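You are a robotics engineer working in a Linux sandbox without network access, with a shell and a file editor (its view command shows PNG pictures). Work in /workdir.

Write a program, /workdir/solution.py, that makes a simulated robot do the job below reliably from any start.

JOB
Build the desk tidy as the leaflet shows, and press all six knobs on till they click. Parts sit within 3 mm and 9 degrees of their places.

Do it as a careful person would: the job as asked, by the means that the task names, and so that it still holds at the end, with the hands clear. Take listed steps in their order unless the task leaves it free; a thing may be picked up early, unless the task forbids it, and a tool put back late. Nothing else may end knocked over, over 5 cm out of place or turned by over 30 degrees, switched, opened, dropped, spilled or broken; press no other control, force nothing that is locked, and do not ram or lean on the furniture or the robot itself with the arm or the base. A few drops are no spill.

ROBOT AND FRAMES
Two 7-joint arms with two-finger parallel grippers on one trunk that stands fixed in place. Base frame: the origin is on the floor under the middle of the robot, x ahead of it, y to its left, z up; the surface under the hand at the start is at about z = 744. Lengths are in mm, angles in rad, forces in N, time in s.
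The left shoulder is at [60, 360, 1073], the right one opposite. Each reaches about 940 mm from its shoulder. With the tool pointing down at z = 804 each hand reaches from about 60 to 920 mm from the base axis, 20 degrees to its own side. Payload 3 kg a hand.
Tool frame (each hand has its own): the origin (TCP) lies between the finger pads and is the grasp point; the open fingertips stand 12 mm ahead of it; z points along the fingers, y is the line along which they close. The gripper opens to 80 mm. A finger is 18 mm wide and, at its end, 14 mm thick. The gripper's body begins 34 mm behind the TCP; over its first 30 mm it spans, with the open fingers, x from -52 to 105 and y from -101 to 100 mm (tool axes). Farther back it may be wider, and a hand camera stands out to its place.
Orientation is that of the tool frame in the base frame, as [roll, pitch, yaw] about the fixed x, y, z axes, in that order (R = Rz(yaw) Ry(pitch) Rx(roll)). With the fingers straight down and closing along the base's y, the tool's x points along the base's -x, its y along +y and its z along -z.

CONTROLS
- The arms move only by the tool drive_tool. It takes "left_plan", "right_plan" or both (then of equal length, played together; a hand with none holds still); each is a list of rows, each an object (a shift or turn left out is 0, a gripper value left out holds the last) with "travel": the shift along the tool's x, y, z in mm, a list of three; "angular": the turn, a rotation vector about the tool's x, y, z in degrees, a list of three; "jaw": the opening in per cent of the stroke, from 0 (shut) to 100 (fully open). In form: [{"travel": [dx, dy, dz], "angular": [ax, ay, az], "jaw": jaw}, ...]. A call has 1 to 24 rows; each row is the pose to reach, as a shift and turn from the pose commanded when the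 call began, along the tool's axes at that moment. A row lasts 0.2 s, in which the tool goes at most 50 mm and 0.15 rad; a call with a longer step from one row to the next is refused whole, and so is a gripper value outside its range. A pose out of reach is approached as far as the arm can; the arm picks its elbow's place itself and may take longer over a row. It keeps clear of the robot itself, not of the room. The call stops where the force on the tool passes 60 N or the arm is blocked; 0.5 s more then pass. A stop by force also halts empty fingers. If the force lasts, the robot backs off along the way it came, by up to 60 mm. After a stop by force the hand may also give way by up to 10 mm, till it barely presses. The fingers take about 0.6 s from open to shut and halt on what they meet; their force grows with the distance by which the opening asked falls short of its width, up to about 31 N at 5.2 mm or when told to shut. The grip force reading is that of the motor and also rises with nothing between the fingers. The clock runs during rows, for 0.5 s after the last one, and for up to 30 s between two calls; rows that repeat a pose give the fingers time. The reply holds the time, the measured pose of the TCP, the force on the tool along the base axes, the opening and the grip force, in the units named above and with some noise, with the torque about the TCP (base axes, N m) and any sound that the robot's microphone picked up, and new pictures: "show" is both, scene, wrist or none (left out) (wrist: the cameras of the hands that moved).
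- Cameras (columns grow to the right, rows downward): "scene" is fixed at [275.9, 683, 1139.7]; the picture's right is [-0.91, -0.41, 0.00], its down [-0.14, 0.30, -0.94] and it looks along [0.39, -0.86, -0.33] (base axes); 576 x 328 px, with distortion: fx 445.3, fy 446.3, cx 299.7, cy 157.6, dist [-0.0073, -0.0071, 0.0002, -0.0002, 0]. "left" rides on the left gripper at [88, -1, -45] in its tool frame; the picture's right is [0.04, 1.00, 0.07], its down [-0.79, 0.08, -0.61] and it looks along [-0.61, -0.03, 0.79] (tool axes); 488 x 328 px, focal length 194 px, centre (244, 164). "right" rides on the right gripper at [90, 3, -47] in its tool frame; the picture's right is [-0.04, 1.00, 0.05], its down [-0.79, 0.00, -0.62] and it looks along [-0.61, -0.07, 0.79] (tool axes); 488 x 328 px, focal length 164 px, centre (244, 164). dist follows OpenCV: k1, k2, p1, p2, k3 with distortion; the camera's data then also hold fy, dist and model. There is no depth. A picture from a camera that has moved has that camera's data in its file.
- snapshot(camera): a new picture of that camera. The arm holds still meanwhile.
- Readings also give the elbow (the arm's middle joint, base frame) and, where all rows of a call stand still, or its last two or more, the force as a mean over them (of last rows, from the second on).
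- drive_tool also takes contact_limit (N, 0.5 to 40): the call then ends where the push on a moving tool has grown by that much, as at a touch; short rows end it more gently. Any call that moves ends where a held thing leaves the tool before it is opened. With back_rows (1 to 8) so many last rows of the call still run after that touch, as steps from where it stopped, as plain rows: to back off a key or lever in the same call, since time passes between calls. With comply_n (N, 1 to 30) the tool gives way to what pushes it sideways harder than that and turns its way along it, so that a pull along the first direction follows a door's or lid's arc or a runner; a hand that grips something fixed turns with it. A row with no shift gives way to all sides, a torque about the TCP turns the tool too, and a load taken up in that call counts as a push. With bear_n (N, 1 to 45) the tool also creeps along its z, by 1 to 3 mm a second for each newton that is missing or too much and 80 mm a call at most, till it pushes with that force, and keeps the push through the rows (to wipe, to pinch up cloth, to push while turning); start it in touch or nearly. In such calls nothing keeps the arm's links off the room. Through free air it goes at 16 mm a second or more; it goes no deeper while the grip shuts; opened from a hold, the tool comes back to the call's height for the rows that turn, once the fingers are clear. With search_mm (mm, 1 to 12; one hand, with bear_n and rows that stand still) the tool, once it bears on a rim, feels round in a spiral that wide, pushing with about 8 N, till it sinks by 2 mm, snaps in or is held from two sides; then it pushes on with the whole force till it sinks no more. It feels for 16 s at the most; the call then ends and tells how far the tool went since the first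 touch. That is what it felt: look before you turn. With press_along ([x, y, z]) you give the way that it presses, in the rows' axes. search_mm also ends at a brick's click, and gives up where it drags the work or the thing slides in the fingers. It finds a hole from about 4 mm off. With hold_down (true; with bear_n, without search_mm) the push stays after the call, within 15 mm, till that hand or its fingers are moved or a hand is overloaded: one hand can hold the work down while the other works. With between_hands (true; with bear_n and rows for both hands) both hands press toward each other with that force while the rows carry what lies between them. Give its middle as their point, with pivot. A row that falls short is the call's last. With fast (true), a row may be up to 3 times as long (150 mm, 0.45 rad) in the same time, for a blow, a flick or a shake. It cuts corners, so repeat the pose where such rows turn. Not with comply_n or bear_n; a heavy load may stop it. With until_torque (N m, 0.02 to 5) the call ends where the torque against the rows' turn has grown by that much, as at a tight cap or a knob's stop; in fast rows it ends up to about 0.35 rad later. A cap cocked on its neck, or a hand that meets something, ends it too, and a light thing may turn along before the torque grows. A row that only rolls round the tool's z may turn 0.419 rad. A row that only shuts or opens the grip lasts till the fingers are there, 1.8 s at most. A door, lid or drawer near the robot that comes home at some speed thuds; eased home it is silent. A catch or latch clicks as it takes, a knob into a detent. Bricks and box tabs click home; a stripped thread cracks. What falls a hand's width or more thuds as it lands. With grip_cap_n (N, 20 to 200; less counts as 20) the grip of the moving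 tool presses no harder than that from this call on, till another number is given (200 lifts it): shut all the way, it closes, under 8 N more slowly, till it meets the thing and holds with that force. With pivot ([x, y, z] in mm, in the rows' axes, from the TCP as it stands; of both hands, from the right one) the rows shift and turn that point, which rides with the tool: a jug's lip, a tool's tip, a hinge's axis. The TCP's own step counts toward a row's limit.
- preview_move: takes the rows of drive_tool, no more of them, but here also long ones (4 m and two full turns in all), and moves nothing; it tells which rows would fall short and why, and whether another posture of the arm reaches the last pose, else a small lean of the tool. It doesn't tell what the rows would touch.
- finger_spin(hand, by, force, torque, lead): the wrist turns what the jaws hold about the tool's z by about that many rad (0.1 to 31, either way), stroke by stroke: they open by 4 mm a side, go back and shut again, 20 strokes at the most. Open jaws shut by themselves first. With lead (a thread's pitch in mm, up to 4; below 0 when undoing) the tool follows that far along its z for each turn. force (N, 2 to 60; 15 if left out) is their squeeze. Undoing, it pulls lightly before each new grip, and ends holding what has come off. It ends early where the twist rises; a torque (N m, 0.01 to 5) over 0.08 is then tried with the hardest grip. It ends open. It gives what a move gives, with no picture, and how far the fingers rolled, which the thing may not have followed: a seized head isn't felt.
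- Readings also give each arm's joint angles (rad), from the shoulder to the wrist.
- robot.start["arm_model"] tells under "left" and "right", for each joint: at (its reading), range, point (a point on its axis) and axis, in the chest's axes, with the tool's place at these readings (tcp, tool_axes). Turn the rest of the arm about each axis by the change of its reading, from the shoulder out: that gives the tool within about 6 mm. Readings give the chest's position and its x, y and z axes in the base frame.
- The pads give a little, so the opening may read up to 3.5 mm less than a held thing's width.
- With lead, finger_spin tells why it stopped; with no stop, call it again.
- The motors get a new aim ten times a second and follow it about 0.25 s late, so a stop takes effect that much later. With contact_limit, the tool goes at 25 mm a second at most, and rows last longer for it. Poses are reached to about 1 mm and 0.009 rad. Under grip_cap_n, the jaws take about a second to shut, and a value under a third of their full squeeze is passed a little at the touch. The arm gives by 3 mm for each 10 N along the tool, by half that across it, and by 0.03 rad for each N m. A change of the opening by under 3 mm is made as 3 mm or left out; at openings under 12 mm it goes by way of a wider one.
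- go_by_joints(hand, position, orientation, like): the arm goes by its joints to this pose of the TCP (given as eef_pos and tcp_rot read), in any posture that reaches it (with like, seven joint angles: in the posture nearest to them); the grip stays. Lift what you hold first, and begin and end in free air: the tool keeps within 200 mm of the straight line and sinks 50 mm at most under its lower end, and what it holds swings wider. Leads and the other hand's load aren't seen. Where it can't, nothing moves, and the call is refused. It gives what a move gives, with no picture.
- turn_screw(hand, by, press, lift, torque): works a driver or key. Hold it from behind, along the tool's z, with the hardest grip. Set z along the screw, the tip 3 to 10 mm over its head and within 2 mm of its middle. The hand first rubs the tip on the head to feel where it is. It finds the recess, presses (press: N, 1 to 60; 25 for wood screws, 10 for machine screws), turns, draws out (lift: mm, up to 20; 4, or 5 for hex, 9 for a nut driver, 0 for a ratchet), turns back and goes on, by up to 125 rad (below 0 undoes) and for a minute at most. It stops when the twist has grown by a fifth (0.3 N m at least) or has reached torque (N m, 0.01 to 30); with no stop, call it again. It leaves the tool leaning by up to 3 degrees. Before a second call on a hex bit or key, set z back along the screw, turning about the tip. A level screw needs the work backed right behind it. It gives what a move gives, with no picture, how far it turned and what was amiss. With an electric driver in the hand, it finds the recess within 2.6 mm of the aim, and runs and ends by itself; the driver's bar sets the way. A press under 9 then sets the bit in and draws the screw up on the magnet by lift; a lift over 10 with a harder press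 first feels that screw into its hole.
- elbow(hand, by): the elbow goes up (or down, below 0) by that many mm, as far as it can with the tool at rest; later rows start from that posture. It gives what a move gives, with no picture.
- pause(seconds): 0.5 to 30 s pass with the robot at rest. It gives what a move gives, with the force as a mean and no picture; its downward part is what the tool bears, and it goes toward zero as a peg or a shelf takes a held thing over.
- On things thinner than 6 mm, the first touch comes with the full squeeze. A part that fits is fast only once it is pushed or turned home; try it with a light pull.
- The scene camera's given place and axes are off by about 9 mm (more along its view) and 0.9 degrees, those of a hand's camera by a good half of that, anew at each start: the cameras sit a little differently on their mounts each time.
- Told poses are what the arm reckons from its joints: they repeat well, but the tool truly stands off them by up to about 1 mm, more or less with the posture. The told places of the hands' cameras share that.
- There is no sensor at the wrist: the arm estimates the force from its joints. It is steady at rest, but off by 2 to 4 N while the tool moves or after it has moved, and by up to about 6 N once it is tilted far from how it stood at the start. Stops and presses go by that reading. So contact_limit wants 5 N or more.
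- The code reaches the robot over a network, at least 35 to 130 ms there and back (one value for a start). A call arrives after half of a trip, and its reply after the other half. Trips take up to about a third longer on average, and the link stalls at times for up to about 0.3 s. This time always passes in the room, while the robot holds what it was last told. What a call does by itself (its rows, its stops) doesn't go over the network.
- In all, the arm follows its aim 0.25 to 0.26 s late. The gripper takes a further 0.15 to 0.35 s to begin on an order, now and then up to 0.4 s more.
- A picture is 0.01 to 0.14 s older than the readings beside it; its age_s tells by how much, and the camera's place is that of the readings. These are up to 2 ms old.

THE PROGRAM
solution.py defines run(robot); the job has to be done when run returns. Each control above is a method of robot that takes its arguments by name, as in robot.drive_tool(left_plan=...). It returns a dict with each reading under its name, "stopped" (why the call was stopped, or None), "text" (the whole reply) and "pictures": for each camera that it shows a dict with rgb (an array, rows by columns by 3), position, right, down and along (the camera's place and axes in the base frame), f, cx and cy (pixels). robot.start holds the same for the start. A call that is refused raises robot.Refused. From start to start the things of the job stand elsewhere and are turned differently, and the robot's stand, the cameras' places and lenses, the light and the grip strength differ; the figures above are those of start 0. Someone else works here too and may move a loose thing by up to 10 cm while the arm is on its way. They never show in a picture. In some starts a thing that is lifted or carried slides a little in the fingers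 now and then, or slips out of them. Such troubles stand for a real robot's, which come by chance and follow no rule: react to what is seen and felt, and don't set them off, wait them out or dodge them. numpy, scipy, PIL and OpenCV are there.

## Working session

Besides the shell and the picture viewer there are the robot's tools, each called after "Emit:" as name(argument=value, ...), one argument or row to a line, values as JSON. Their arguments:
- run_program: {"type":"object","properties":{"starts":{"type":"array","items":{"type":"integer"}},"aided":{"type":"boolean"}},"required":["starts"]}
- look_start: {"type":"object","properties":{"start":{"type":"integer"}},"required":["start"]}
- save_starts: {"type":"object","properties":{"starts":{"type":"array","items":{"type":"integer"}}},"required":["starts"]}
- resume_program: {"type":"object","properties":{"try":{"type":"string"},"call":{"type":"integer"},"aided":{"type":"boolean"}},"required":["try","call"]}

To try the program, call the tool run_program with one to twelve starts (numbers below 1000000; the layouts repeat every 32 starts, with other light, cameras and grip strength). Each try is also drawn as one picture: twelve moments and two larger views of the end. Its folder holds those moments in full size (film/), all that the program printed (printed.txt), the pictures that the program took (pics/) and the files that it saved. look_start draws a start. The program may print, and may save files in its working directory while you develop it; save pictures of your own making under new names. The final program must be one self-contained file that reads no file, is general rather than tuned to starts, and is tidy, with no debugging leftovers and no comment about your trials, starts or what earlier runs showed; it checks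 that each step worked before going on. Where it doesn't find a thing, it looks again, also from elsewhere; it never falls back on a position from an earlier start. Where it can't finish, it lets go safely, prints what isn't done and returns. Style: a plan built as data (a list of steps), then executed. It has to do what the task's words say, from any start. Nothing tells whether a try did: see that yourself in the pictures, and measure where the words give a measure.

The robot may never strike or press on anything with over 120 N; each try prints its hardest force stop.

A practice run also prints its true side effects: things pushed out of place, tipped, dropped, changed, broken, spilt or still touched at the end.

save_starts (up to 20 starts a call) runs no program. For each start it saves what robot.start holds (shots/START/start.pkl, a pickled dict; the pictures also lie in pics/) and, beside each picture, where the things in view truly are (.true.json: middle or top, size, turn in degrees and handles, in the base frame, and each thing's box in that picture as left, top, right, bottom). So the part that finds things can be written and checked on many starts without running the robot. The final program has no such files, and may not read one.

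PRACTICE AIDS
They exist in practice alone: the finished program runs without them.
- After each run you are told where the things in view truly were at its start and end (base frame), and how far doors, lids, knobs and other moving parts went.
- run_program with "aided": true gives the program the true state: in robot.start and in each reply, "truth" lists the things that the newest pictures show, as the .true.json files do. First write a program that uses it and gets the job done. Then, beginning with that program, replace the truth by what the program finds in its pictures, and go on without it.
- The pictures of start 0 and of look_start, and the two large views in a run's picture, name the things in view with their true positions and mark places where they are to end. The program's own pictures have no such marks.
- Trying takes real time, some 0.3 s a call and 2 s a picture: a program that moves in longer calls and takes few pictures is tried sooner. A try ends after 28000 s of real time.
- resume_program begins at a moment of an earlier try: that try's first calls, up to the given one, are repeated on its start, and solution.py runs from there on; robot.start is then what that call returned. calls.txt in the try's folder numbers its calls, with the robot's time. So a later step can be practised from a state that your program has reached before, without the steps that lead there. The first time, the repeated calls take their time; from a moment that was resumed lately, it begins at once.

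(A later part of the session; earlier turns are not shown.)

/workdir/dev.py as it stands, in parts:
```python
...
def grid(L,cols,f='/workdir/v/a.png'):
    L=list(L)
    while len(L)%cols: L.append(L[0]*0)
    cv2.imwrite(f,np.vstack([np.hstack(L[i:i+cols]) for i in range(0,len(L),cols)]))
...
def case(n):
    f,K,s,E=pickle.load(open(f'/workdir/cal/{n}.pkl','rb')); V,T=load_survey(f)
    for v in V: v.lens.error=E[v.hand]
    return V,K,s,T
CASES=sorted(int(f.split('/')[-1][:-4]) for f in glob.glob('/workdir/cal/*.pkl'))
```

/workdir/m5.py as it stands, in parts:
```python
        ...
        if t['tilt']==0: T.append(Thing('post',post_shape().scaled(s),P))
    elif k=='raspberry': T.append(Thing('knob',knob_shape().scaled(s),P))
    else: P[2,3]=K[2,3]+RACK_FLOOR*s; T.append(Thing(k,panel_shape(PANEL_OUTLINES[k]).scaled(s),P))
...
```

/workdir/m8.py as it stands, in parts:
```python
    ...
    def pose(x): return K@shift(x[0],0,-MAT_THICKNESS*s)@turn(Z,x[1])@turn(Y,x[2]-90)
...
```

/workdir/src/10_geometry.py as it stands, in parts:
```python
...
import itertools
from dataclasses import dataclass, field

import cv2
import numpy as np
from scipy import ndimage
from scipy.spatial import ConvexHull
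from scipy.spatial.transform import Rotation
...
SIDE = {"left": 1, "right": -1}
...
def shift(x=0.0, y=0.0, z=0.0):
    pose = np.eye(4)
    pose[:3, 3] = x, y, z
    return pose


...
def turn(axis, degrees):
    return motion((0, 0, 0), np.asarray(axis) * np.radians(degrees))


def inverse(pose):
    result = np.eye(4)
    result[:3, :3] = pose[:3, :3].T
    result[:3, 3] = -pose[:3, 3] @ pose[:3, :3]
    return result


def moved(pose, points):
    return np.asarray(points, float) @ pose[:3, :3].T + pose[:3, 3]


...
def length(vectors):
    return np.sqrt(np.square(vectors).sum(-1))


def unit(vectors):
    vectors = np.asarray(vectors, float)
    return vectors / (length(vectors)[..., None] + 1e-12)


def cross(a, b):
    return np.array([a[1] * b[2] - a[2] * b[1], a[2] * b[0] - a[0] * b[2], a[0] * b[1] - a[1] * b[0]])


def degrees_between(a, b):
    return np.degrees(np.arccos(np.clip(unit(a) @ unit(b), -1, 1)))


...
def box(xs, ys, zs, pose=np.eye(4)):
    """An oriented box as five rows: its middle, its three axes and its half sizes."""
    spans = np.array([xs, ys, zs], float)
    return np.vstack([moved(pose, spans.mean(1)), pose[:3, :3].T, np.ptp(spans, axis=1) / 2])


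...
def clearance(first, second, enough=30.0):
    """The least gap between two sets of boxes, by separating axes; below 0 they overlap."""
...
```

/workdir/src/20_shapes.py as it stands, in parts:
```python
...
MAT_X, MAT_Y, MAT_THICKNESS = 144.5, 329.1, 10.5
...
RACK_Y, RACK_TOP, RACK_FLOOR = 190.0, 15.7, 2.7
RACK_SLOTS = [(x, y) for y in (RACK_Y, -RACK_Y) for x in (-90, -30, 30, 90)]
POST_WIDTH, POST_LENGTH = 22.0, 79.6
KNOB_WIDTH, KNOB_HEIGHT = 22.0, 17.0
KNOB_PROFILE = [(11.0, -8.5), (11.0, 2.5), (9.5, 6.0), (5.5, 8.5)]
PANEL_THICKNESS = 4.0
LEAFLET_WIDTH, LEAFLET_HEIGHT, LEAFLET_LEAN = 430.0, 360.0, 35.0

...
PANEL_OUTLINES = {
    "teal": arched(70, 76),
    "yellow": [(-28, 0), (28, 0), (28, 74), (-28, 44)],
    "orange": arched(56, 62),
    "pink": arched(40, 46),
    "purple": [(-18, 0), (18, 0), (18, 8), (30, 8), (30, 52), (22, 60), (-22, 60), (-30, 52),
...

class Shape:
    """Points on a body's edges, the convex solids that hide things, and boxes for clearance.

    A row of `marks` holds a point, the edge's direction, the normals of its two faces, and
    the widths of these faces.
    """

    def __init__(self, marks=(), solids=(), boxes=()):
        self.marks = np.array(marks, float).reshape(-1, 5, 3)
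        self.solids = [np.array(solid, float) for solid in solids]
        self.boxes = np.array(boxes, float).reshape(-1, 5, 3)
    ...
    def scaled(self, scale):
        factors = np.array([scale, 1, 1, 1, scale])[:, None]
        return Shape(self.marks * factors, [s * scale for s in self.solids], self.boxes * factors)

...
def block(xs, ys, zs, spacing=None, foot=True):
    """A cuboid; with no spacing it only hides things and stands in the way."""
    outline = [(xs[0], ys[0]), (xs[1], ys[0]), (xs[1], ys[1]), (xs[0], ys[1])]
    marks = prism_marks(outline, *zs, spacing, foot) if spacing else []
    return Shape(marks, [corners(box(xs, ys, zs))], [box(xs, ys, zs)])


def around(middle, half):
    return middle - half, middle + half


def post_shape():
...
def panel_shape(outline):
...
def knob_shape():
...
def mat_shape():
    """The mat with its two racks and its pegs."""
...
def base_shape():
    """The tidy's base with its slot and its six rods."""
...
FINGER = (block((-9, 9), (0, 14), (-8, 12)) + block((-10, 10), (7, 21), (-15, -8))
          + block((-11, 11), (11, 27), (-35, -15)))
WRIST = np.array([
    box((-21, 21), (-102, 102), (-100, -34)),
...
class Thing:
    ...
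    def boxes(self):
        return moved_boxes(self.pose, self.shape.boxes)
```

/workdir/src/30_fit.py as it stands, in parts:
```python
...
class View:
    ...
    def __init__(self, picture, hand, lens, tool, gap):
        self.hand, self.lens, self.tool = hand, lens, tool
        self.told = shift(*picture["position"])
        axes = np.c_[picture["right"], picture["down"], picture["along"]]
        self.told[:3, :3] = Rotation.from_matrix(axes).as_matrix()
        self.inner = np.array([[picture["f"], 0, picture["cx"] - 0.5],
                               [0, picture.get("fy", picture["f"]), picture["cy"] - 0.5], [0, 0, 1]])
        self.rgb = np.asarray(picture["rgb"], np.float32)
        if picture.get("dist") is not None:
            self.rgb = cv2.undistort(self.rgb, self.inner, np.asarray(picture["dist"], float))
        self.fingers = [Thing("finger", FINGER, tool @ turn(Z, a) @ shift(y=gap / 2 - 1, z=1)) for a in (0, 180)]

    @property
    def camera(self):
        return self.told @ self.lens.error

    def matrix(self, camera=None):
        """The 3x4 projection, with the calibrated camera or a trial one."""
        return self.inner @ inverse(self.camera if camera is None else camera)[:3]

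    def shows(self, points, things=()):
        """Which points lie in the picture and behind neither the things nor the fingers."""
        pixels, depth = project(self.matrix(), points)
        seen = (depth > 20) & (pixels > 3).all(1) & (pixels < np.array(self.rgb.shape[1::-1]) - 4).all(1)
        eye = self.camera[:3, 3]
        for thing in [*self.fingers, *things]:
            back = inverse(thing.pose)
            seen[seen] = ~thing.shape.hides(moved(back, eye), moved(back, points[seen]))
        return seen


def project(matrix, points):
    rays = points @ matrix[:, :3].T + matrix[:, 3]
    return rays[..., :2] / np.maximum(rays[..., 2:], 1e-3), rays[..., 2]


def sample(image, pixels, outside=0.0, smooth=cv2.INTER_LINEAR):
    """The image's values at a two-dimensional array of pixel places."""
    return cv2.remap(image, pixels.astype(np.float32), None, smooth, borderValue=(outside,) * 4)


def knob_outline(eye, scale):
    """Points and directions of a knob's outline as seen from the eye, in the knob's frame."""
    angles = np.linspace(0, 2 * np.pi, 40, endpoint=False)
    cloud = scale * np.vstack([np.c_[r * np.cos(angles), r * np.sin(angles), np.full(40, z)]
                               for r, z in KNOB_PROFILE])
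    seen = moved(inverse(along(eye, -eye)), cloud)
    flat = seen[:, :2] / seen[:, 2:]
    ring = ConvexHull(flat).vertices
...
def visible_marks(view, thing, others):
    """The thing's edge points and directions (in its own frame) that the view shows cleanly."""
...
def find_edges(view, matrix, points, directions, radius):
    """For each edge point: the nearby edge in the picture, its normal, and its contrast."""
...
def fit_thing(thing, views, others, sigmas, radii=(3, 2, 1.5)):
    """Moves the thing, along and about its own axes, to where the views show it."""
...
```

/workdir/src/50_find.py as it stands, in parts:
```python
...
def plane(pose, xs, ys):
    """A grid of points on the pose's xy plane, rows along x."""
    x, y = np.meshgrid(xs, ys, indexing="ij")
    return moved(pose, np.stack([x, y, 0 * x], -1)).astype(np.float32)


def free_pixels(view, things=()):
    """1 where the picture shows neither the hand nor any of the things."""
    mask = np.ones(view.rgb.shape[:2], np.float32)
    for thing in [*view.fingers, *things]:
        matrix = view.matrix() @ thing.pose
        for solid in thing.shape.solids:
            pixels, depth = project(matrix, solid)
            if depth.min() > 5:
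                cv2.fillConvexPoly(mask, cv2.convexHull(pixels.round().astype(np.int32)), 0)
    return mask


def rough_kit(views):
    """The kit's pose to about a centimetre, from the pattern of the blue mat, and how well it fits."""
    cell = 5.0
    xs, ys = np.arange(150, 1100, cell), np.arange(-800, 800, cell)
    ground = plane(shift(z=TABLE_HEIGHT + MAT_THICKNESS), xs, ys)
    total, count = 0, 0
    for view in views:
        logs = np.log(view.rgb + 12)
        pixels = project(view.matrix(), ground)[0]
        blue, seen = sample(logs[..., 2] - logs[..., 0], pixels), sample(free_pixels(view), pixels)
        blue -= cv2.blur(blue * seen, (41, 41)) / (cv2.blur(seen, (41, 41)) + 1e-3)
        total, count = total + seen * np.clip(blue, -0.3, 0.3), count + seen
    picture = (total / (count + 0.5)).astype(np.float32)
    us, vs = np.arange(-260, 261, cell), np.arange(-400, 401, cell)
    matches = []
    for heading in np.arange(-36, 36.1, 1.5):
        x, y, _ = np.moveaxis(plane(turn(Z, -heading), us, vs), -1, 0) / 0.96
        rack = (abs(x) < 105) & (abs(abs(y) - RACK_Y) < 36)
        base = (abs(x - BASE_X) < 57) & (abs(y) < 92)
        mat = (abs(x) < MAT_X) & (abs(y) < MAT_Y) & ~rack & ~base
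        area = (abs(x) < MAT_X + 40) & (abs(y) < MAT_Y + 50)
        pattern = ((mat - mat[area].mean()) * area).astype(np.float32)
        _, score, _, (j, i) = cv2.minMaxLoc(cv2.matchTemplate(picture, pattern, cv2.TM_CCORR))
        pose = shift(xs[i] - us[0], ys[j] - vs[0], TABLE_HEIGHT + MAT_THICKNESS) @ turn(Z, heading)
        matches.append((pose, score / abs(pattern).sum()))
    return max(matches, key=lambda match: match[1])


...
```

View /workdir/v/a.png

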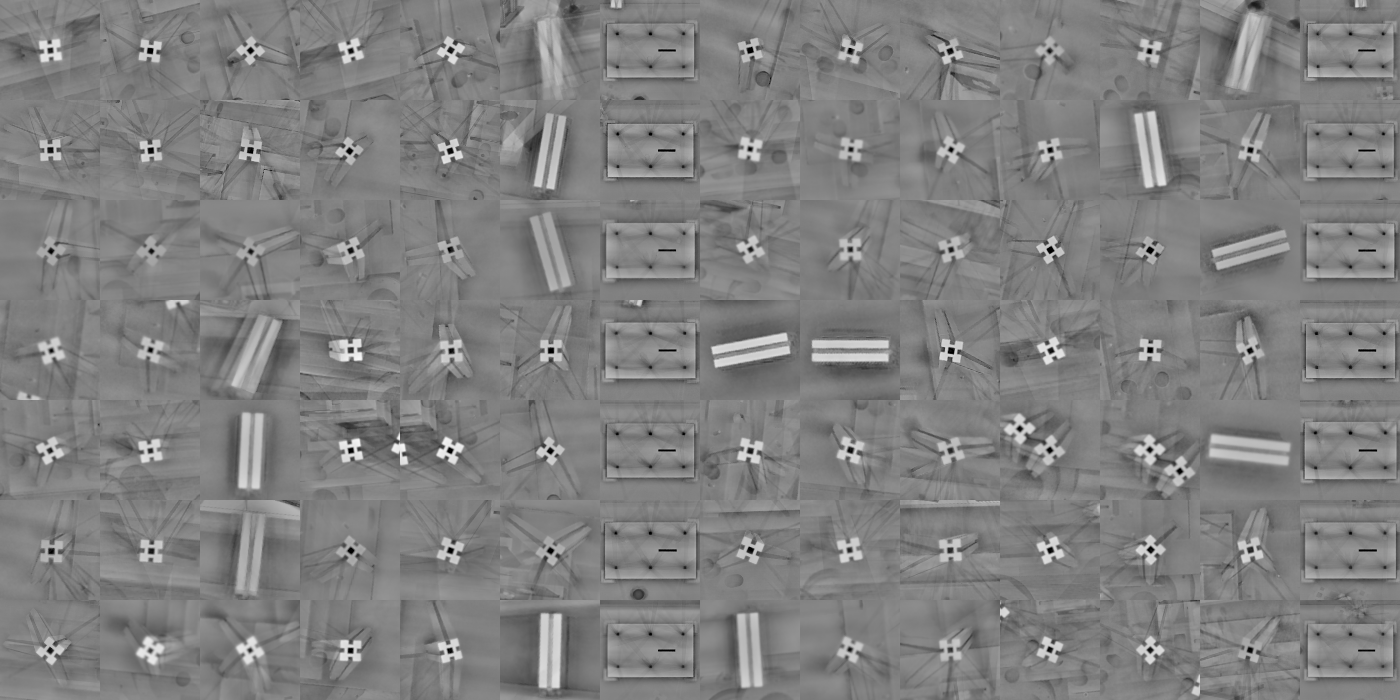

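```bash
cd /workdir && cat > m10.py <<'E'
from dev import *
import matplotlib; matplotlib.use('Agg'); import matplotlib.pyplot as plt
fig,ax=plt.subplots(1,2,figsize=(14,7))
def chroma(V,P,near=400):
    C=[]
    for v in V:
        ok=v.shows(P)&(length(P-v.camera[:3,3])<near)
        if ok.any(): C.append(np.log(sample(v.rgb,project(v.matrix(),P[ok])[0][None])[0]+10))
    C=np.vstack(C); return np.median(C[:,[0,2]]-C[:,1:2],0)
for n in CASES:
    V,K,s,T=case(n)
    for t in T:
        c=np.array(t['centre'],float); k=t['name'].split()[0]; h='left' if moved(inverse(K),c)[1]>0 else 'right'; W=[v for v in V if v.hand==h]
        ref=(chroma(W,plane(K@shift(50*s,0,11*s),np.arange(-40,41,10),np.arange(-80,81,10)).reshape(-1,3))+chroma(W,plane(K,np.arange(-120,121,20),[-250,-125,125,250]).reshape(-1,3)))/2
        if k=='grooved': 
            P=plane(K@shift(0,370*SIDE[h],-10),np.arange(-100,101,20),[0,20]).reshape(-1,3); k='brown'
        elif k=='raspberry': P=c+np.random.randn(20,3)*2; k='red'
        else: P=plane(shift(*c)@turn(Z,t['yaw'])@turn(X,90),[-22,-19,19,22],[-3,0,3,6]).reshape(-1,3)
        q=chroma(W,P); ax[0].plot(*q,'o',c=k); ax[1].plot(*(q-ref),'o',c=k); ax[0].plot(*ref,'k+')
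[a.grid() for a in ax]; plt.tight_layout(); plt.savefig('v/a.png',dpi=70)
E
python m10.py
```

```text
Traceback (most recent call last):
  File "/workdir/m10.py", line 2, in <module>
    import matplotlib; matplotlib.use('Agg'); import matplotlib.pyplot as plt
    ^^^^^^^^^^^^^^^^^
ModuleNotFoundError: No module named 'matplotlib'
```

View /workdir/v/a.png

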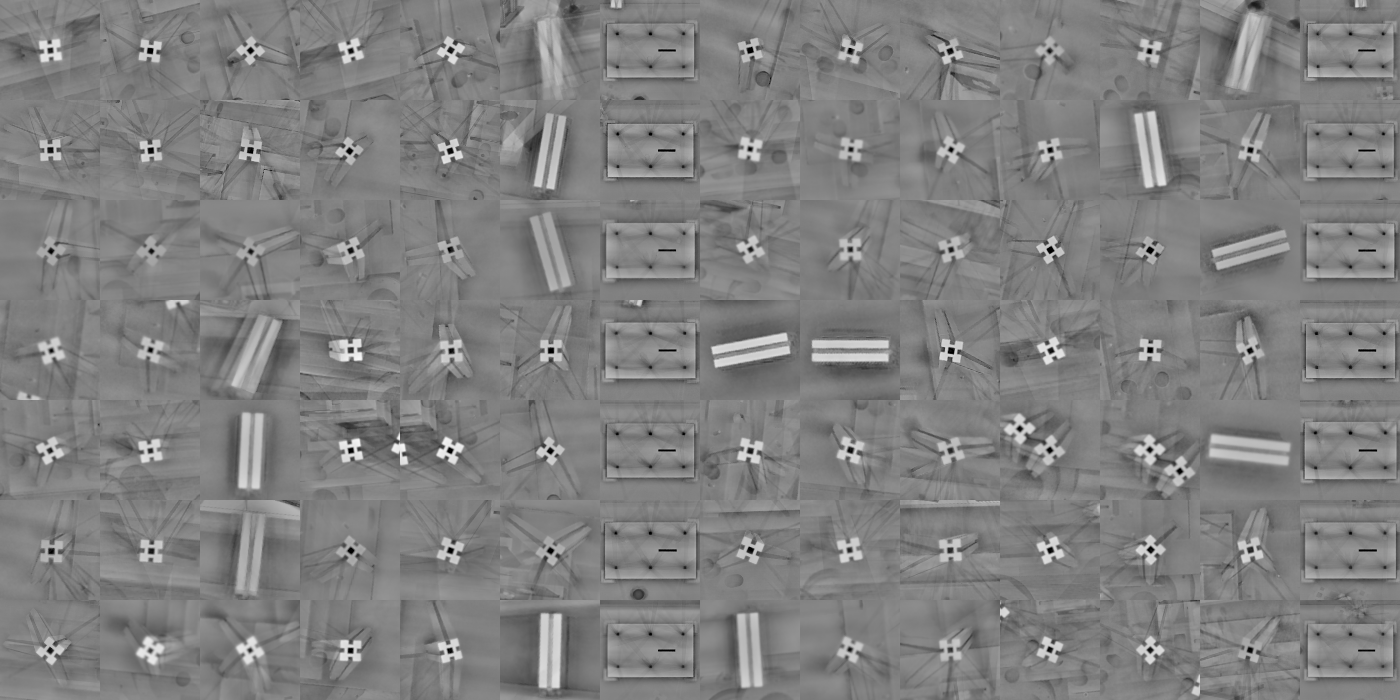

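```bash
cd /workdir && sed -i '/matplotlib/d; s/^fig,ax=.*/D={}/; s/q=chroma(W,P);.*/q=chroma(W,P); D.setdefault(k,[]).append(np.r_[q,q-ref])/; $d' m10.py && echo "for k,v in D.items(): print(k,np.mean(v,0),np.std(v,0),np.min(v,0),np.max(v,0))" >> m10.py && python m10.py
```

```text
brown [ 0.14 -0.12  0.13 -0.16] [0.11 0.1  0.1  0.1 ] [-0.01 -0.42 -0.   -0.53] [ 0.45  0.01  0.33 -0.02]
teal [-0.76  0.08 -0.77  0.04] [0.12 0.08 0.09 0.06] [-1.03 -0.04 -0.98 -0.09] [-0.56  0.28 -0.61  0.21]
yellow [ 0.2  -0.87  0.21 -0.92] [0.07 0.16 0.07 0.17] [ 0.06 -1.17  0.07 -1.28] [ 0.33 -0.6   0.37 -0.66]
orange [ 0.56 -0.47  0.56 -0.51] [0.09 0.16 0.08 0.16] [ 0.45 -0.86  0.47 -0.86] [ 0.74 -0.25  0.75 -0.33]
purple [0.33 0.62 0.33 0.56] [0.07 0.07 0.08 0.09] [0.21 0.5  0.14 0.41] [0.5  0.71 0.5  0.7 ]
pink [0.65 0.35 0.63 0.31] [0.08 0.07 0.08 0.11] [0.45 0.24 0.51 0.14] [0.82 0.47 0.81 0.54]
red [0.97 0.58 0.96 0.53] [0.14 0.16 0.15 0.17] [0.69 0.32 0.76 0.24] [1.26 0.9  1.29 0.86]
```

```bash
cd /workdir && python - <<'E'
p='src/20_shapes.py'; s=open(p).read()
s=s.replace("LEAFLET_WIDTH, LEAFLET_HEIGHT, LEAFLET_LEAN = 430.0, 360.0, 35.0","LEAFLET_WIDTH, LEAFLET_HEIGHT, LEAFLET_LEAN = 460.0, 315.0, 30.0")
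s=s.replace("WRIST = np.array([","PALM = block((-21, 21), (-102, 102), (-72, -33))\nWRIST = np.array([")
s=s.replace('''

class Shape:''','''
# Colours as the logarithms of red over green and of blue over green.
COLOURS = {"teal": (-0.76, 0.08), "yellow": (0.2, -0.87), "orange": (0.56, -0.47),
           "pink": (0.65, 0.35), "purple": (0.33, 0.62), "knob": (0.97, 0.58)}
STOCK = {"post": 6, "teal": 2, "yellow": 2, "purple": 1, "orange": 1, "pink": 2, "knob": 6}


class Shape:''',1)
open(p,'w').write(s)
p='src/10_geometry.py'; s=open(p).read()
s=s.replace("from dataclasses import dataclass, field\n","from dataclasses import dataclass, field\nfrom functools import cached_property\n").replace("from scipy.spatial import","from scipy.optimize import linear_sum_assignment\nfrom scipy.spatial import",1)
open(p,'w').write(s)
p='src/30_fit.py'; s=open(p).read()
s=s.replace('''        self.fingers = [Thing("finger", FINGER, tool @ turn(Z, a) @ shift(y=gap / 2 - 1, z=1)) for a in (0, 180)]
''','''        self.gripper = [Thing("finger", FINGER, tool @ turn(Z, a) @ shift(y=gap / 2 - 1, z=1)) for a in (0, 180)]
        self.gripper.append(Thing("palm", PALM, tool))
''').replace("[*self.fingers, *things]","[*self.gripper, *things]")
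s=s.replace('''        return seen


def project''','''        return seen

    @cached_property
    def layers(self):
        """For each pixel: how much whiter it is than its surroundings, its colour, and its weight."""
        free = np.ones(self.rgb.shape[:2], np.float32)
        for thing in self.gripper:
            for solid in thing.shape.solids:
                pixels = project(self.matrix() @ thing.pose, solid)[0].clip(-3000, 3000)
                cv2.fillConvexPoly(free, cv2.convexHull(pixels.round().astype(np.int32)), 0)
        weight = cv2.blur(cv2.erode(free, np.ones((7, 7)), borderValue=0), (7, 7))
        logs = np.log(self.rgb + 10)
        white = logs.min(2) - cv2.GaussianBlur(logs.min(2), (0, 0), 15)
        return np.dstack([white, logs[..., ::2] - logs[..., 1:2], weight])

    def layers_at(self, points):
        return sample(self.layers, project(self.matrix().astype(np.float32), points)[0])


def project''')
open(p,'w').write(s)
p='src/50_find.py'; s=open(p).read()
i=s.index('def free_pixels'); j=s.index('def rough_kit')
s=s[:i]+s[j:]
s=s.replace('''        logs = np.log(view.rgb + 12)
        pixels = project(view.matrix(), ground)[0]
        blue, seen = sample(logs[..., 2] - logs[..., 0], pixels), sample(free_pixels(view), pixels)
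''','''        layers = view.layers_at(ground)
        blue, seen = layers[..., 2] - layers[..., 1], layers[..., 3].copy()
''')
s+='''def find_leaflet(views, table):
    """The leaflet on its stand: the leaning plane behind the mat on which the views agree most."""
    ys = np.arange(-400, 400, 4)
    details = []
    for view in views:
        white = view.layers[..., 0]
        detail = cv2.GaussianBlur(white, (0, 0), 1) - cv2.GaussianBlur(white, (0, 0), 4)
        details.append(np.clip(detail, -0.15, 0.15) * view.layers[..., 3])

    def sheet(x, heading):
        return table @ shift(x) @ turn(Z, heading) @ turn(Y, LEAFLET_LEAN - 90)

    def accord(place):
        points = plane(sheet(*place), np.arange(10, 200, 4), ys)
        seen = np.array([sample(detail, project(view.matrix().astype(np.float32), points)[0])
                         for view, detail in zip(views, details)])
        return (np.square(seen.sum(0)) - np.square(seen).sum(0)) / (np.square(seen).sum(0).mean(0) + 0.01)

    best = (215, 0)
    for xs, headings in ((np.arange(-80, 81, 8), np.arange(-21, 22, 3)), (np.arange(-6, 7, 2), np.arange(-2, 2.1, 0.5))):
        best = max(itertools.product(best[0] + xs, best[1] + headings), key=lambda place: accord(place).mean())
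    columns = accord(best).mean(0)
    inked = ndimage.maximum_filter1d(columns > 0.2 * columns.max(), 12).astype(float)
    cover = ndimage.uniform_filter1d(inked, int(LEAFLET_WIDTH / 4), mode="constant")
    middle = ys[cover > cover.max() - 1e-3].mean()
    shape = block((-5, LEAFLET_HEIGHT), around(0, LEAFLET_WIDTH / 2), (-100, 1))
    return Thing("leaflet", shape, sheet(*best) @ shift(y=middle))


# ---------------------------------------------------------------- finding the parts

CELL = 2.0


def blend(views, points):
    """Whiteness and colour at the points, from the views that look down on them from near by."""
    total, count = 0, 0.1
    for view in views:
        layers = view.layers_at(points)
        rays = view.camera[:3, 3].astype(np.float32) - points
        weight = layers[..., 3:] * np.square(200 * rays[..., 2:] / np.square(rays).sum(-1, keepdims=True))
        total, count = total + weight * layers[..., :3], count + weight
    return total / count


def local_mean(picture, inside, heading=0.0):
    """The picture's mean over the region inside(x, y), turned to the heading, around each place."""
    span = np.arange(-46, 47, CELL)
    x, y, _ = np.moveaxis(plane(turn(Z, -heading), span, span), -1, 0)
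    kernel = inside(x, y).astype(np.float32)
    return cv2.filter2D(np.float32(picture), -1, kernel / kernel.sum())


def ring_mean(picture, inner, outer):
    return local_mean(picture, lambda x, y: (inner <= np.hypot(x, y)) & (np.hypot(x, y) < outer))


def peaks(score, least):
    return list(zip(*np.nonzero((score == ndimage.maximum_filter(score, 11)) & (score > least))))


def standing_posts(views, ground, scale):
    """Scores and first guesses where the views show a post's end with its dark bore."""
    points = ground + np.float32(scale * POST_LENGTH * Z)
    white = blend(views, points)[..., 0]
    face = ring_mean(white, 5, 11)
    score = np.minimum(face - ring_mean(white, 0, 2.5), 3 * (face - ring_mean(white, 16, 22)))
    angles = np.linspace(0, 2 * np.pi, 48, endpoint=False)
    circle = scale * np.c_[np.cos(angles), np.sin(angles), 0 * angles]
    for peak in peaks(score, 0.15):
        rim = blend(views, points[peak] + np.array([9 * circle, 11 * circle, 13 * circle]))[..., 0]
        heading = np.angle((rim * np.exp(4j * angles)).sum(), deg=True) / 4 + 45
        yield score[peak], [shift(*points[peak] - scale * POST_LENGTH / 2 * Z) @ turn(Z, heading)]


def lying_posts(views, ground, scale):
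    """Scores and first guesses where the views show a white bar of a post's size."""
    points = ground + np.float32(scale * POST_WIDTH * Z)
    white = blend(views, points)[..., 0]
    headings, scores = np.arange(0, 180, 10), []
    for heading in headings:
        bar = local_mean(white, lambda x, y: (abs(x) < 38) & (abs(y) < 10), heading)
        flanks = [local_mean(white, lambda x, y: (abs(x) < 38) & (abs(y - 18) < 5), heading + a) for a in (0, 180)]
        scores.append(bar - np.maximum(*flanks))
    score, best = np.max(scores, 0), np.argmax(scores, 0)
    for peak in peaks(score, 0.08):
        level = shift(*points[peak] - scale * POST_WIDTH / 2 * Z) @ turn(Z, headings[best[peak]])
        yield score[peak], [level @ shift(z=max(0, abs(slope) - 15) / 2) @ turn(Y, 90 + slope) @ turn(Z, roll)
                            for roll in (0, 28, -28) for slope in (0, 10, -10, 22, -22, 36, -36)]


def loose_knobs(views, ground, scale):
    """Scores and first guesses where the views show a spot of the knobs' colour."""
    points = ground + np.float32(scale * KNOB_HEIGHT / 2 * Z)
    tint = blend(views, points)[..., 1:] @ unit(COLOURS["knob"])
    spot = ring_mean(tint, 0, 11)
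    score = np.minimum(spot - 0.3, spot - ring_mean(tint, 18, 24))
    attitudes = [np.eye(4), turn(Y, 180)] + [turn(Z, a) @ turn(Y, b) for b in (90, 35, 145) for a in range(0, 360, 60)]
    for peak in peaks(score, 0.2):
        yield score[peak], [shift(*points[peak]) @ attitude for attitude in attitudes]


def nearest_views(views, point, others, count=10):
    showing = [view for view in views if view.shows(point[None], others)[0]]
    return sorted(showing, key=lambda view: length(view.camera[:3, 3] - point))[:count]


class Scene:
    """Where the kit, the leaflet and all parts are."""

    def __init__(self, views, kit, scale):
        self.kit, self.scale = kit, scale
        shapes = {kind: panel_shape(outline) for kind, outline in PANEL_OUTLINES.items()}
        shapes.update(post=post_shape(), knob=knob_shape(), mat=mat_shape(), base=base_shape())
        self.shapes = {kind: shape.scaled(scale) for kind, shape in shapes.items()}
        self.mat, self.base = self.thing("mat", kit), self.thing("base", kit)
        self.table = Thing("table", block((-900, 900), (-1200, 1200), (-40, 0)), self.place(0, 0, -MAT_THICKNESS))
        self.leaflet = find_leaflet(views, self.table.pose)
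        self.parts = []

    def thing(self, kind, pose):
        return Thing(kind, self.shapes[kind], pose)

    def place(self, x, y, z, heading=0.0):
        """The pose at these nominal coordinates of the kit."""
        return self.kit @ shift(*self.scale * np.array([x, y, z])) @ turn(Z, heading)

    def others(self, *left_out):
        return [thing for thing in [self.table, self.mat, self.base, self.leaflet, *self.parts]
                if thing not in left_out]

    def obstacles(self, *left_out):
        return np.vstack([thing.boxes for thing in self.others(*left_out)])

    def missing(self, kind):
        return STOCK[kind] - sum(part.kind == kind for part in self.parts)

    def best_fit(self, kind, guesses, views, sigmas):
        """The thing and the agreement that the best of the first guesses leads to."""
        middle = self.thing(kind, guesses[0]).boxes[:, 0].mean(0)
        views = nearest_views(views, middle + 8 * Z, self.others())
        best = (None, 0.0)
        for guess in guesses:
            thing = self.thing(kind, guess)
            fit_thing(thing, views, self.others(), sigmas, (6, 4, 3))
            fit = fit_thing(thing, views, self.others(), sigmas)
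            if fit.count > 30 and fit.agreement > best[1]:
                best = (thing, fit.agreement)
            if best[1] > (0.97 if kind == "knob" else 0.88):
                break
        return best

    def find_racked_panels(self, views):
        """Tells by colour which panel stands in which slot of the racks, and fits each."""
        kinds = [kind for kind in PANEL_OUTLINES for _ in range(STOCK[kind])]
        stand_ins = [self.thing("orange", self.place(x, y, RACK_FLOOR, 90)) for x, y in RACK_SLOTS]
        colours = []
        for panel in stand_ins:
            points = plane(panel.pose @ turn(X, 90), (-21, -17, 17, 21), (22, 26, 30, 34)).reshape(-1, 3)
            rest = [other for other in stand_ins if other is not panel]
            seen = [view.layers_at(points[None])[0, view.shows(points, rest), 1:3] for view in views]
            colours.append(np.median(np.vstack(seen), 0))
        unlike = length(np.array(colours)[:, None] - [COLOURS[kind] for kind in kinds])
        for panel, k in zip(stand_ins, linear_sum_assignment(unlike)[1]):
            self.parts.append(self.thing(kinds[k], panel.pose))
        for panel in self.parts[-len(kinds):]:
            self.parts.remove(panel)
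            guesses = [panel.pose @ turn(Z, a) for a in (0, 180)]
            found, agreement = self.best_fit(panel.kind, guesses, views, (2, 1, 0.5, 0.03, 0.01, 0.02))
            if agreement > 0.6:
                self.parts.append(found)
            self.log.append((panel.kind, 0, agreement))

    def find_loose(self, kind, views, xs=(-260, 280), ys=(-480, 480)):
        """Adds the missing posts or knobs that the views show in this area of the kit's frame."""
        finders = {"post": (standing_posts, lying_posts), "knob": (loose_knobs,)}[kind]
        grounds = [plane(self.place(0, 0, z), np.arange(*xs, CELL), np.arange(*ys, CELL)) for z in (0, -MAT_THICKNESS)]
        candidates = [c for finder in finders for ground in grounds for c in finder(views, ground, self.scale)]
        for score, guesses in sorted(candidates, key=lambda c: -c[0])[:40]:
            core = np.array([box((-1, 1), (-1, 1), (-1, 1), guesses[0])])
            if self.missing(kind) and clearance(core, self.obstacles(self.table, self.mat)) > 3:
                found, agreement = self.best_fit(kind, guesses, views, (4, 4, 6, 0.2, 0.2, 0.3))
                self.log.append((kind, score, agreement))
                if agreement > 0.7 and clearance(found.boxes, self.obstacles()) > -4:
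                    self.parts.append(found)


'''
s=s.replace("        self.parts = []\n","        self.parts, self.log = [], []\n")
open(p,'w').write(s)
E
cat > m11.py <<'E'
from dev import *
for n in [int(a) for a in sys.argv[1:]] or CASES:
    V,K,s,T=case(n); t=time.time()
    S=Scene(V,K,s); t1=time.time(); S.find_racked_panels(V); t2=time.time(); S.find_loose('post',V); t3=time.time(); S.find_loose('knob',V)
    print(n,np.diff([t,t1,t2,t3,time.time()]).round(1),'leaf',moved(inverse(K),S.leaflet.position)[:2].round(),'missing',{k:S.missing(k) for k in STOCK if S.missing(k)},'panel min %.2f'%min(a for k,_,a in S.log[:8]),' '.join('%s%.1f:%d'%(k[0],sc,a*100) for k,sc,a in S.log[8:]))
    for t in T:
        k=t['name'].split()[0]; k={'grooved':'post','raspberry':'knob'}.get(k,k)
        p=min((p for p in S.parts if p.kind==k),key=lambda p:length(p.position-t['centre'])); e=(p.position-t['centre'])[:3 if k in('post','knob') else 2]
        dy=(np.degrees(np.arctan2(p.pose[1,0],p.pose[0,0]))-t['yaw']+180)%360-180 if k=='yellow' else 0
        dt=abs(degrees_between(p.pose[:3,2],Z)-t['tilt']) if k=='knob' else 0
        if length(e)>1.6 or abs(dy)>5 or dt>7: print('   BAD',k,e,dy,dt,t['tilt'])
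    print('   knob tilts',[int(degrees_between(p.pose[:3,2],Z)) for p in S.parts if p.kind=='knob'])
    pickle.dump((S.leaflet.pose,[(p.kind,p.pose) for p in S.parts]),open(f'cal/{n}.parts','wb'))
E
python m11.py
```

```text
105 [ 3.3  0.8 11.9  1.8] leaf [201. 131.] missing {'post': 1, 'knob': 1} panel min 0.82 p1.0:92 p0.9:88 p0.9:91 p0.9:90 p0.8:92 p0.5:18 p0.4:50 p0.3:51 p0.3:21 p0.3:19 p0.3:18 p0.3:30 p0.3:33 p0.2:25 p0.2:17 p0.2:17 p0.2:17 p0.2:22 p0.2:18 p0.2:20 p0.2:40 p0.2:35 p0.2:35 p0.2:37 p0.2:21 k1.0:97 k1.0:98 k0.9:98 k0.9:97 k0.8:98 k0.8:97 k0.7:97 k0.6:97
   BAD post [-231.43  -42.53   23.96] 0 0 69
   BAD knob [ 149.97 -147.08    9.49] 0 1.9107351016157796 0
   BAD knob [-1.19 -0.11  1.29] 0 2.5064986704848957 0
   knob tilts [1, 7, 2, 3, 6]
127 [ 2.8  0.8 11.1 10.2] leaf [217.  81.] missing {'post': 1, 'knob': 1} panel min 0.67 p0.9:89 p0.9:82 p0.8:90 p0.7:73 p0.6:93 p0.4:51 p0.3:53 p0.3:45 p0.3:44 p0.3:50 p0.3:35 p0.2:37 p0.2:34 p0.2:0 p0.2:38 p0.2:34 p0.2:32 p0.2:0 p0.2:23 k1.0:94 k0.9:87 k0.8:91 k0.8:81 k0.8:92 k0.7:87 k0.7:81 k0.7:85 k0.7:93
   BAD post [-0.39  1.14  1.63] 0 0 0
   BAD post [-231.39    5.14   28.63] 0 0 79
   BAD teal [-0.27  2.9 ] 0 0 0
   BAD yellow [0.17 2.02] 0.42172803703795125 0 0
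   BAD pink [0.29 1.99] 0 0 0
   BAD pink [-0.51  2.42] 0 0 0
   BAD knob [ -35.57 -119.36    1.87] 0 3.92572041262234 0
   knob tilts [2, 4, 3, 7, 2]
128 [3.7 0.8 7.6 4.6] leaf [166.  10.] missing {'post': 1} panel min 0.83 p1.0:91 p0.9:95 p0.8:94 p0.7:92 p0.6:94 p0.3:52 p0.3:30 p0.2:38 p0.2:48 p0.2:31 p0.2:51 k0.6:95 k0.6:99 k0.6:96 k0.6:99 k0.6:95 k0.5:98
   BAD post [-261.65  165.15   37.09] 0 0 90
   knob tilts [177, 1, 0, 1, 3, 1]
129 [ 3.8  0.9  4.  12.1] leaf [197.   2.] missing {'knob': 2} panel min 0.74 p0.9:90 p0.8:87 p0.8:97 p0.7:92 p0.7:92 p0.5:86 k0.5:96 k0.5:97 k0.4:94 k0.4:96 k0.4:96 k0.4:91 k0.4:95 k0.2:93 k0.2:92
   BAD teal [ 1.57 -1.13] 0 0 0
   BAD knob [-18.56 111.6    0.02] 0 5.005068748015516 0
   knob tilts [0, 3, 5, 4]
130 [3.4 0.9 3.7 8.2] leaf [226. -60.] missing {} panel min 0.75 p0.8:88 p0.6:79 p0.5:84 p0.5:78 p0.5:90 p0.3:28 p0.3:83 k0.8:99 k0.7:98 k0.7:90 k0.7:91 k0.7:88 k0.6:93 k0.5:96 k0.5:89 k0.4:89
   BAD orange [-1.64 -0.12] 0 0 0
   knob tilts [2, 0, 30, 1, 8, 4]
131 [ 3.1  0.7 13.5  6.9] leaf [203.  90.] missing {'post': 1, 'knob': 5} panel min 0.78 p0.8:93 p0.7:90 p0.7:85 p0.7:92 p0.4:58 p0.3:83 p0.3:29 p0.2:33 p0.2:37 p0.2:50 p0.2:51 p0.2:35 p0.2:28 p0.2:43 p0.2:12 p0.2:33 p0.2:54 p0.2:24 p0.2:44 k0.7:97 k0.7:97 k0.7:93 k0.6:97 k0.6:99 k0.6:95 k0.6:96 k0.5:96 k0.5:96 k0.5:97 k0.5:97
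   BAD post [ 1.62  0.13 -0.37] 0 0 0
   BAD post [-69.5  109.13  38.39] 0 0 90
   BAD pink [ 1.6  -0.94] 0 0 0
   BAD knob [ -60.97 -162.2    -9.09] 0 0.8182626211388765 0
   BAD knob [-175.97 -493.2    -9.09] 0 0.8182626211388765 0
   knob tilts [0]
132 [3.  0.9 3.1 6.4] leaf [220. -76.] missing {'knob': 1} panel min 0.67 p1.0:89 p0.9:90 p0.8:92 p0.8:89 p0.8:87 p0.3:91 k0.7:90 k0.7:93 k0.7:91 k0.7:95 k0.7:90 k0.7:97 k0.5:95
   BAD knob [56.19 30.92 -0.26] 0 1.5293805010514396 0
   knob tilts [2, 3, 1, 38, 2]
138 [2.9 0.6 3.4 2.9] leaf [226.  20.] missing {} panel min 0.91 p0.9:93 p0.9:95 p0.8:91 p0.8:89 p0.6:90 p0.6:86 k0.8:99 k0.8:98 k0.7:94 k0.7:94 k0.7:98 k0.7:98
   knob tilts [1, 0, 2, 2, 1, 0]
141 [3.1 0.8 7.4 5.4] leaf [221. -12.] missing {'post': 1, 'knob': 1} panel min 0.73 p1.2:87 p1.0:90 p0.9:86 p0.7:88 p0.7:90 p0.5:83 p0.3:31 p0.3:44 p0.3:15 p0.3:40 p0.3:25 p0.2:41 p0.2:38 p0.2:31 p0.2:34 p0.2:17 p0.2:17 p0.2:29 p0.2:15 p0.2:30 p0.2:38 p0.2:20 p0.2:18 k0.6:97 k0.6:98 k0.6:88 k0.5:87 k0.5:97 k0.5:94 k0.5:96
   BAD post [-321.23   13.39   36.7 ] 0 0 90
   knob tilts [3, 2, 5, 3, 1]
147 [3.3 0.9 3.5 7.8] leaf [231. -55.] missing {} panel min 0.84 p1.0:75 p1.0:93 p1.0:89 p0.9:93 p0.8:92 p0.5:76 k0.9:99 k0.9:91 k0.9:89 k0.9:97 k0.9:89 k0.8:87 k0.7:95 k0.6:84
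   BAD knob [-0.91 -0.31  1.43] 0 3.5670164501844104 0
   knob tilts [3, 0, 4, 1, 4, 2]
154 [3.4 0.7 2.2 5.5] leaf [217.  86.] missing {'knob': 1} panel min 0.90 p1.0:90 p0.9:90 p0.6:91 p0.4:91 p0.4:89 p0.4:90 k0.6:99 k0.6:96 k0.6:94 k0.5:97 k0.5:97 k0.5:94 k0.4:97
   BAD knob [-30.57  46.29  -6.01] 0 38.55794515401194 0
   knob tilts [0, 38, 3, 2, 0]
155 [3.2 0.8 2.3 5.3] leaf [209.  42.] missing {'knob': 2} panel min 0.80 p1.0:91 p1.0:91 p0.9:92 p0.8:91 p0.8:88 p0.8:90 k0.6:98 k0.6:99 k0.5:97 k0.5:94 k0.5:96 k0.5:99 k0.4:96 k0.4:90
   BAD yellow [1.86 0.51] 0.5532653699139587 0 0
   knob tilts [0, 3, 90, 5]
157 [3.4 0.8 2.4 8.2] leaf [213. -33.] missing {} panel min 0.83 p1.0:87 p1.0:84 p0.9:86 p0.7:88 p0.6:83 p0.6:87 k0.8:94 k0.8:90 k0.8:97 k0.6:88 k0.6:94 k0.6:92 k0.6:85 k0.5:86
   BAD knob [-0.24  0.58 -0.45] 0 7.80474342669573 38
   knob tilts [40, 0, 45, 0, 5, 2]
158 [3.4 0.8 2.4 4.2] leaf [ 165. -102.] missing {} panel min 0.78 p0.9:92 p0.9:87 p0.7:90 p0.7:92 p0.4:91 p0.4:91 k0.6:97 k0.6:88 k0.5:98 k0.5:94 k0.5:98 k0.4:97 k0.4:88
   BAD teal [ 1.26 -1.17] 0 0 0
   knob tilts [2, 3, 2, 3, 1, 1]
```

```bash
cd /workdir && cat >> dev.py <<'E'
def scene(n):
    V,K,s,T=case(n); lp,parts=pickle.load(open(f'/workdir/cal/{n}.parts','rb'))
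    g=Scene.__init__.__globals__; keep=g['find_leaflet']; g['find_leaflet']=lambda v,t:Thing('leaflet',block((-5, LEAFLET_HEIGHT), around(0, LEAFLET_WIDTH / 2), (-100, 1)),lp)
    S=Scene(V,K,s); g['find_leaflet']=keep; S.parts=[S.thing(k,p) for k,p in parts]
    return V,S,T
def facing(v,c,half=20,k=4,up=Z):
    d=unit(c-v.camera[:3,3]); r=unit(cross(d,up)); P=np.eye(4); P[:3,:3]=np.c_[cross(d,r),r,-d]; P[:3,3]=c
    a=np.arange(-half,half,1/k); return sample(v.rgb,project(v.matrix(),plane(P,a,a))[0],smooth=cv2.INTER_CUBIC).clip(0,255)[...,::-1].astype('u1').copy()
E
cat > m12.py <<'E'
from dev import *
L=[]
for n,sel in ((138,0),(128,0),(155,2),(154,1),(157,0),(130,2)):
    V,S,T=scene(n); k=[p for p in S.parts if p.kind=='knob'][sel]; print(n,moved(inverse(S.kit),k.position)/S.scale)
    W=nearest_views(V,k.position,S.others(k),10); W.sort(key=lambda v:-degrees_between(v.camera[:3,3]-k.position,Z))
    for v in (W+W)[:10]:
        im=facing(v,k.position,18,4); cv2.putText(im,'%d'%degrees_between(v.camera[:3,3]-k.position,Z),(2,12),0,.4,(0,0,0)); L.append(im)
grid(L,10)
E
python m12.py
```

```text
138 [-132.32  -76.63    8.7 ]
128 [-175.05 -130.82   -2.56]
155 [-198.86   63.38    0.04]
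154 [-156.59  242.21    2.36]
157 [-155.39 -116.73    2.22]
130 [-155.97    6.51    1.87]
```

View /workdir/v/a.png

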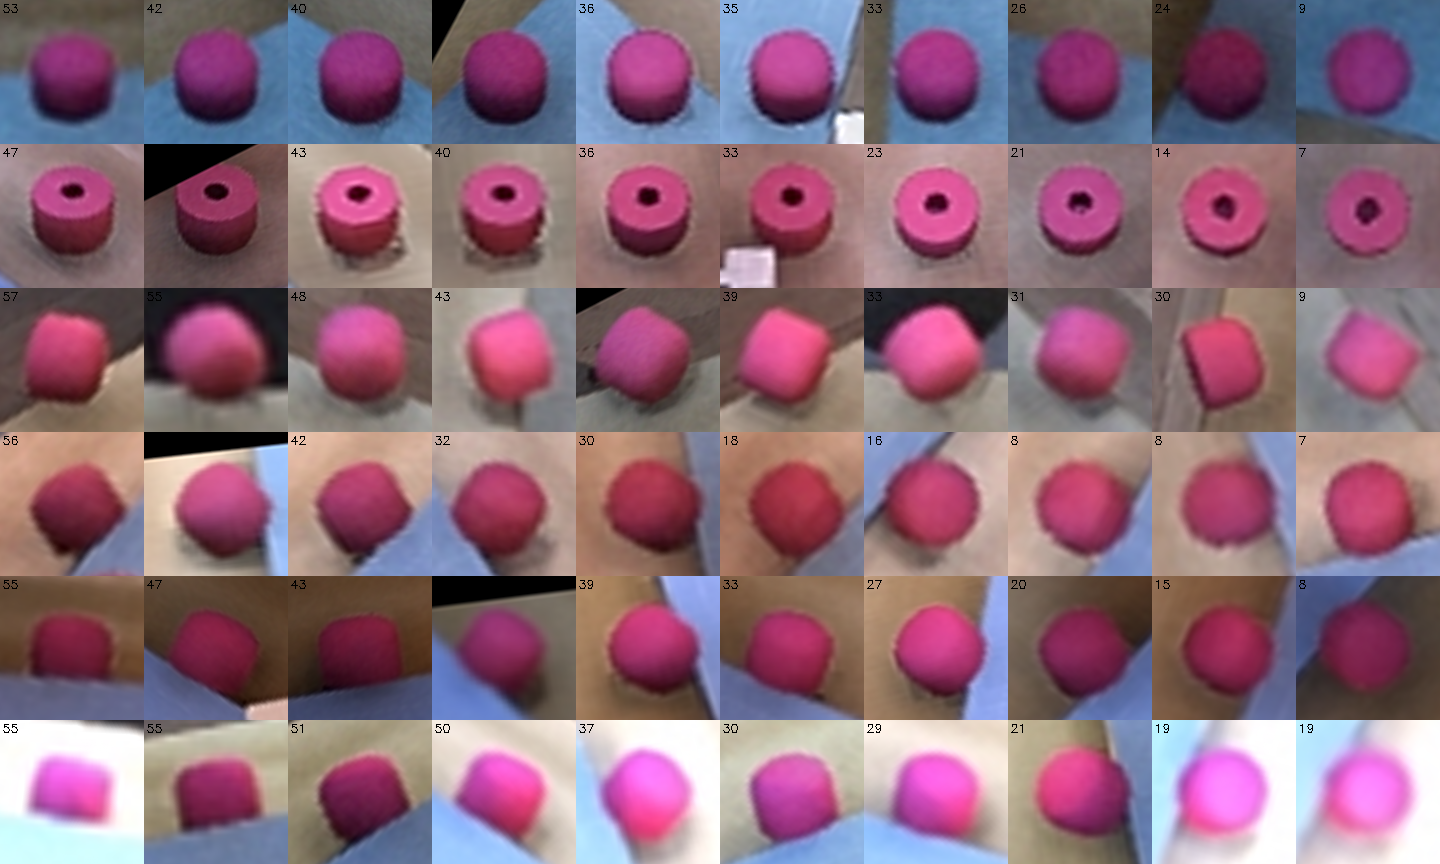

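```bash
cd /workdir && cat > m13.py <<'E'
from dev import *
V,S,T=scene(131)
for t in T:
    if 'knob' in t['name']:
        S.parts=[p for p in S.parts if p.kind!='knob']
        for g in [np.eye(4),turn(Y,180),turn(Y,90),turn(Y,35)]:
            k,a=S.best_fit('knob',[shift(*t['centre'])@g],V,(4,4,6,.2,.2,.3)); print(a,k.position-t['centre'],degrees_between(k.pose[:3,2],Z),[round(clearance(k.boxes,o.boxes),1) for o in S.others()[:4]])
# profile
from scipy.optimize import least_squares
data=[]
for n in CASES:
    V,S,T=scene(n)
    for k in S.parts:
        l=moved(inverse(S.kit),k.position)/S.scale
        if k.kind=='knob' and k.pose[2,2]>.99 and l[2]>5 and len(data)<14: data.append((S,S.place(l[0],l[1],8.5-.4),nearest_views(V,k.position,S.others(k),8),k))
def res(x):
    KNOB_PROFILE[:]=[(x[0],x[1])]+[(x[0]-x[3]*(1-np.cos(a)),x[2]-x[4]*(1-np.sin(a))) for a in np.radians([0,25,50,75])]; R=[]
    for S,P,W,k in data:
        th=S.thing('knob',P); fit_thing(th,W,S.others(k),(1,1,.001,1e-4,1e-4,1e-4),(2,))
        for v in W:
            p,d=visible_marks(v,th,S.others(k))
            if len(p):
                m=v.matrix()@th.pose; e,nn,c=find_edges(v,m,p,d,2); R.append(np.minimum(((project(m,p)[0]-e)*nn).sum(1)**2,.6))
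    return np.concatenate(R).mean()
from scipy.optimize import minimize
x0=np.array([11,-8.5,8.5,6,6]); print(res(x0)); o=minimize(res,x0,method='Nelder-Mead',options=dict(maxfev=130,initial_simplex=x0+np.r_[np.zeros((1,5)),np.diag([-.3,.5,-.5,1,-1])])); print(o.x,o.fun,np.array(KNOB_PROFILE))
E
python m13.py
```

```text
0.9167525 [ 0.45 -0.42  0.97] 1.3749010885903366 [np.float64(10.4), np.float64(0.4), 30.0, 30.0]
0.9347181 [ 0.48 -0.28 -4.04] 177.61631674567565 [np.float64(5.2), np.float64(-4.8), 30.0, 30.0]
0.79646015 [ 2.27 -0.54 -1.52] 82.59332785462522 [np.float64(4.1), np.float64(-5.9), 30.0, 30.0]
0.74550897 [ 1.39 -0.07 -0.2 ] 32.99415763611594 [np.float64(4.9), np.float64(-5.1), 30.0, 30.0]
0.9359756 [ 0.93 -0.17 -0.83] 1.2023263395214563 [np.float64(8.6), np.float64(-1.4), 30.0, 30.0]
0.9885714 [ 1.12  0.11 -5.27] 172.215451119666 [np.float64(3.0), np.float64(-7.0), 30.0, 30.0]
0.8381877 [ 2.45  0.05 -2.07] 83.74333656856597 [np.float64(3.7), np.float64(-6.3), 30.0, 30.0]
0.77929157 [ 1.58  0.18 -0.91] 26.99957017603472 [np.float64(4.6), np.float64(-5.4), 30.0, 30.0]
0.19230108969731527
[10.8  -7.09  8.07  4.76  6.23] 0.08768020964849554 [[10.79 -7.09]
 [10.79  1.84]
 [10.35  4.47]
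 [ 9.1   6.61]
 [ 7.27  7.85]]
```

```bash
cd /workdir && cat > m14.py <<'E'
from dev import *
L=[]
for n in (105,127,128,131,141,147):
    V,S,T=scene(n); t=[t for t in T if 'post' in t['name'] and t['tilt']>20][0]
    S.parts=[p for p in S.parts if length(p.position-t['centre'])>30]
    l=moved(inverse(S.kit),t['centre'])
    for z in (0,-MAT_THICKNESS):
        for sc,G in lying_posts(V,plane(S.place(0,0,z),np.arange(l[0]-100,l[0]+100,2),np.arange(l[1]-100,l[1]+100,2)),S.scale):
            if length(G[0][:3,3]-t['centre'])<40:
                th,a=S.best_fit('post',G,V,(4,4,6,.2,.2,.3)); print(n,t['tilt'],round(sc,2),moved(inverse(G[0]),t['centre']),'->',round(a,2),moved(inverse(th.pose),t['centre']),degrees_between(th.pose[:3,2],Z).round(),clearance(th.boxes,S.obstacles()).round(1),clearance(th.boxes,S.leaflet.boxes))
    W=nearest_views(V,np.array(t['centre'])+8*Z,S.others())
    L+=[facing(v,np.array(t['centre'],float),48,1.5) for v in (W*3)[:10]]
grid(L,10)
E
python m14.py
```

```text
105 69 0.39 [-3.23 -0.14  4.46] -> 0.48 [ 9.11 -2.94 -0.66] 56.0 -10.7 -10.65379515573349
105 69 0.34 [-13.15  -1.96   5.28] -> 0.49 [ 1.75 -2.9   5.55] 56.0 -15.4 -15.418104410730443
127 79 0.42 [ 1.25 -1.94 -0.48] -> 0.49 [ 2.22 -0.63 -1.75] 96.0 -7.8 -7.806999063049055
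127 79 0.35 [-8.56 -0.51  1.97] -> 0.52 [-2.21  0.7   2.25] 69.0 -8.9 0.07260608095005239
128 90 0.35 [10.15  0.91  6.26] -> 0.53 [10.59  3.81 -0.91] 80.0 -15.7 -15.707126209998961
128 90 0.46 [ 0.34 -2.32  1.62] -> 0.92 [ 0.28 -0.13  0.72] 90.0 -11.0 -11.039306742278058
131 90 0.21 [11.43 -0.23 -5.65] -> 0.54 [10.03 -3.58 -5.43] 80.0 -0.2 30.0
131 90 0.37 [1.44 0.02 0.02] -> 0.6 [-0.61 -0.49 -0.32] 96.0 -6.2 30.0
141 90 0.32 [ 9.66 -3.97 -7.23] -> 0.46 [ 6.86 -4.55 -6.89] 87.0 -14.0 -14.018971890827132
141 90 0.52 [-0.28 -0.51 -1.94] -> 0.84 [ 0.09 -0.6  -0.08] 91.0 -11.6 -11.562162924602688
147 90 0.31 [10.33 -3.34 -6.39] -> 0.55 [ 6.44 -5.86 -2.81] 83.0 0.9 30.0
147 90 0.48 [-0.14  0.22 -2.  ] -> 0.77 [-0.1   0.72 -0.74] 90.0 -0.2 30.0
```

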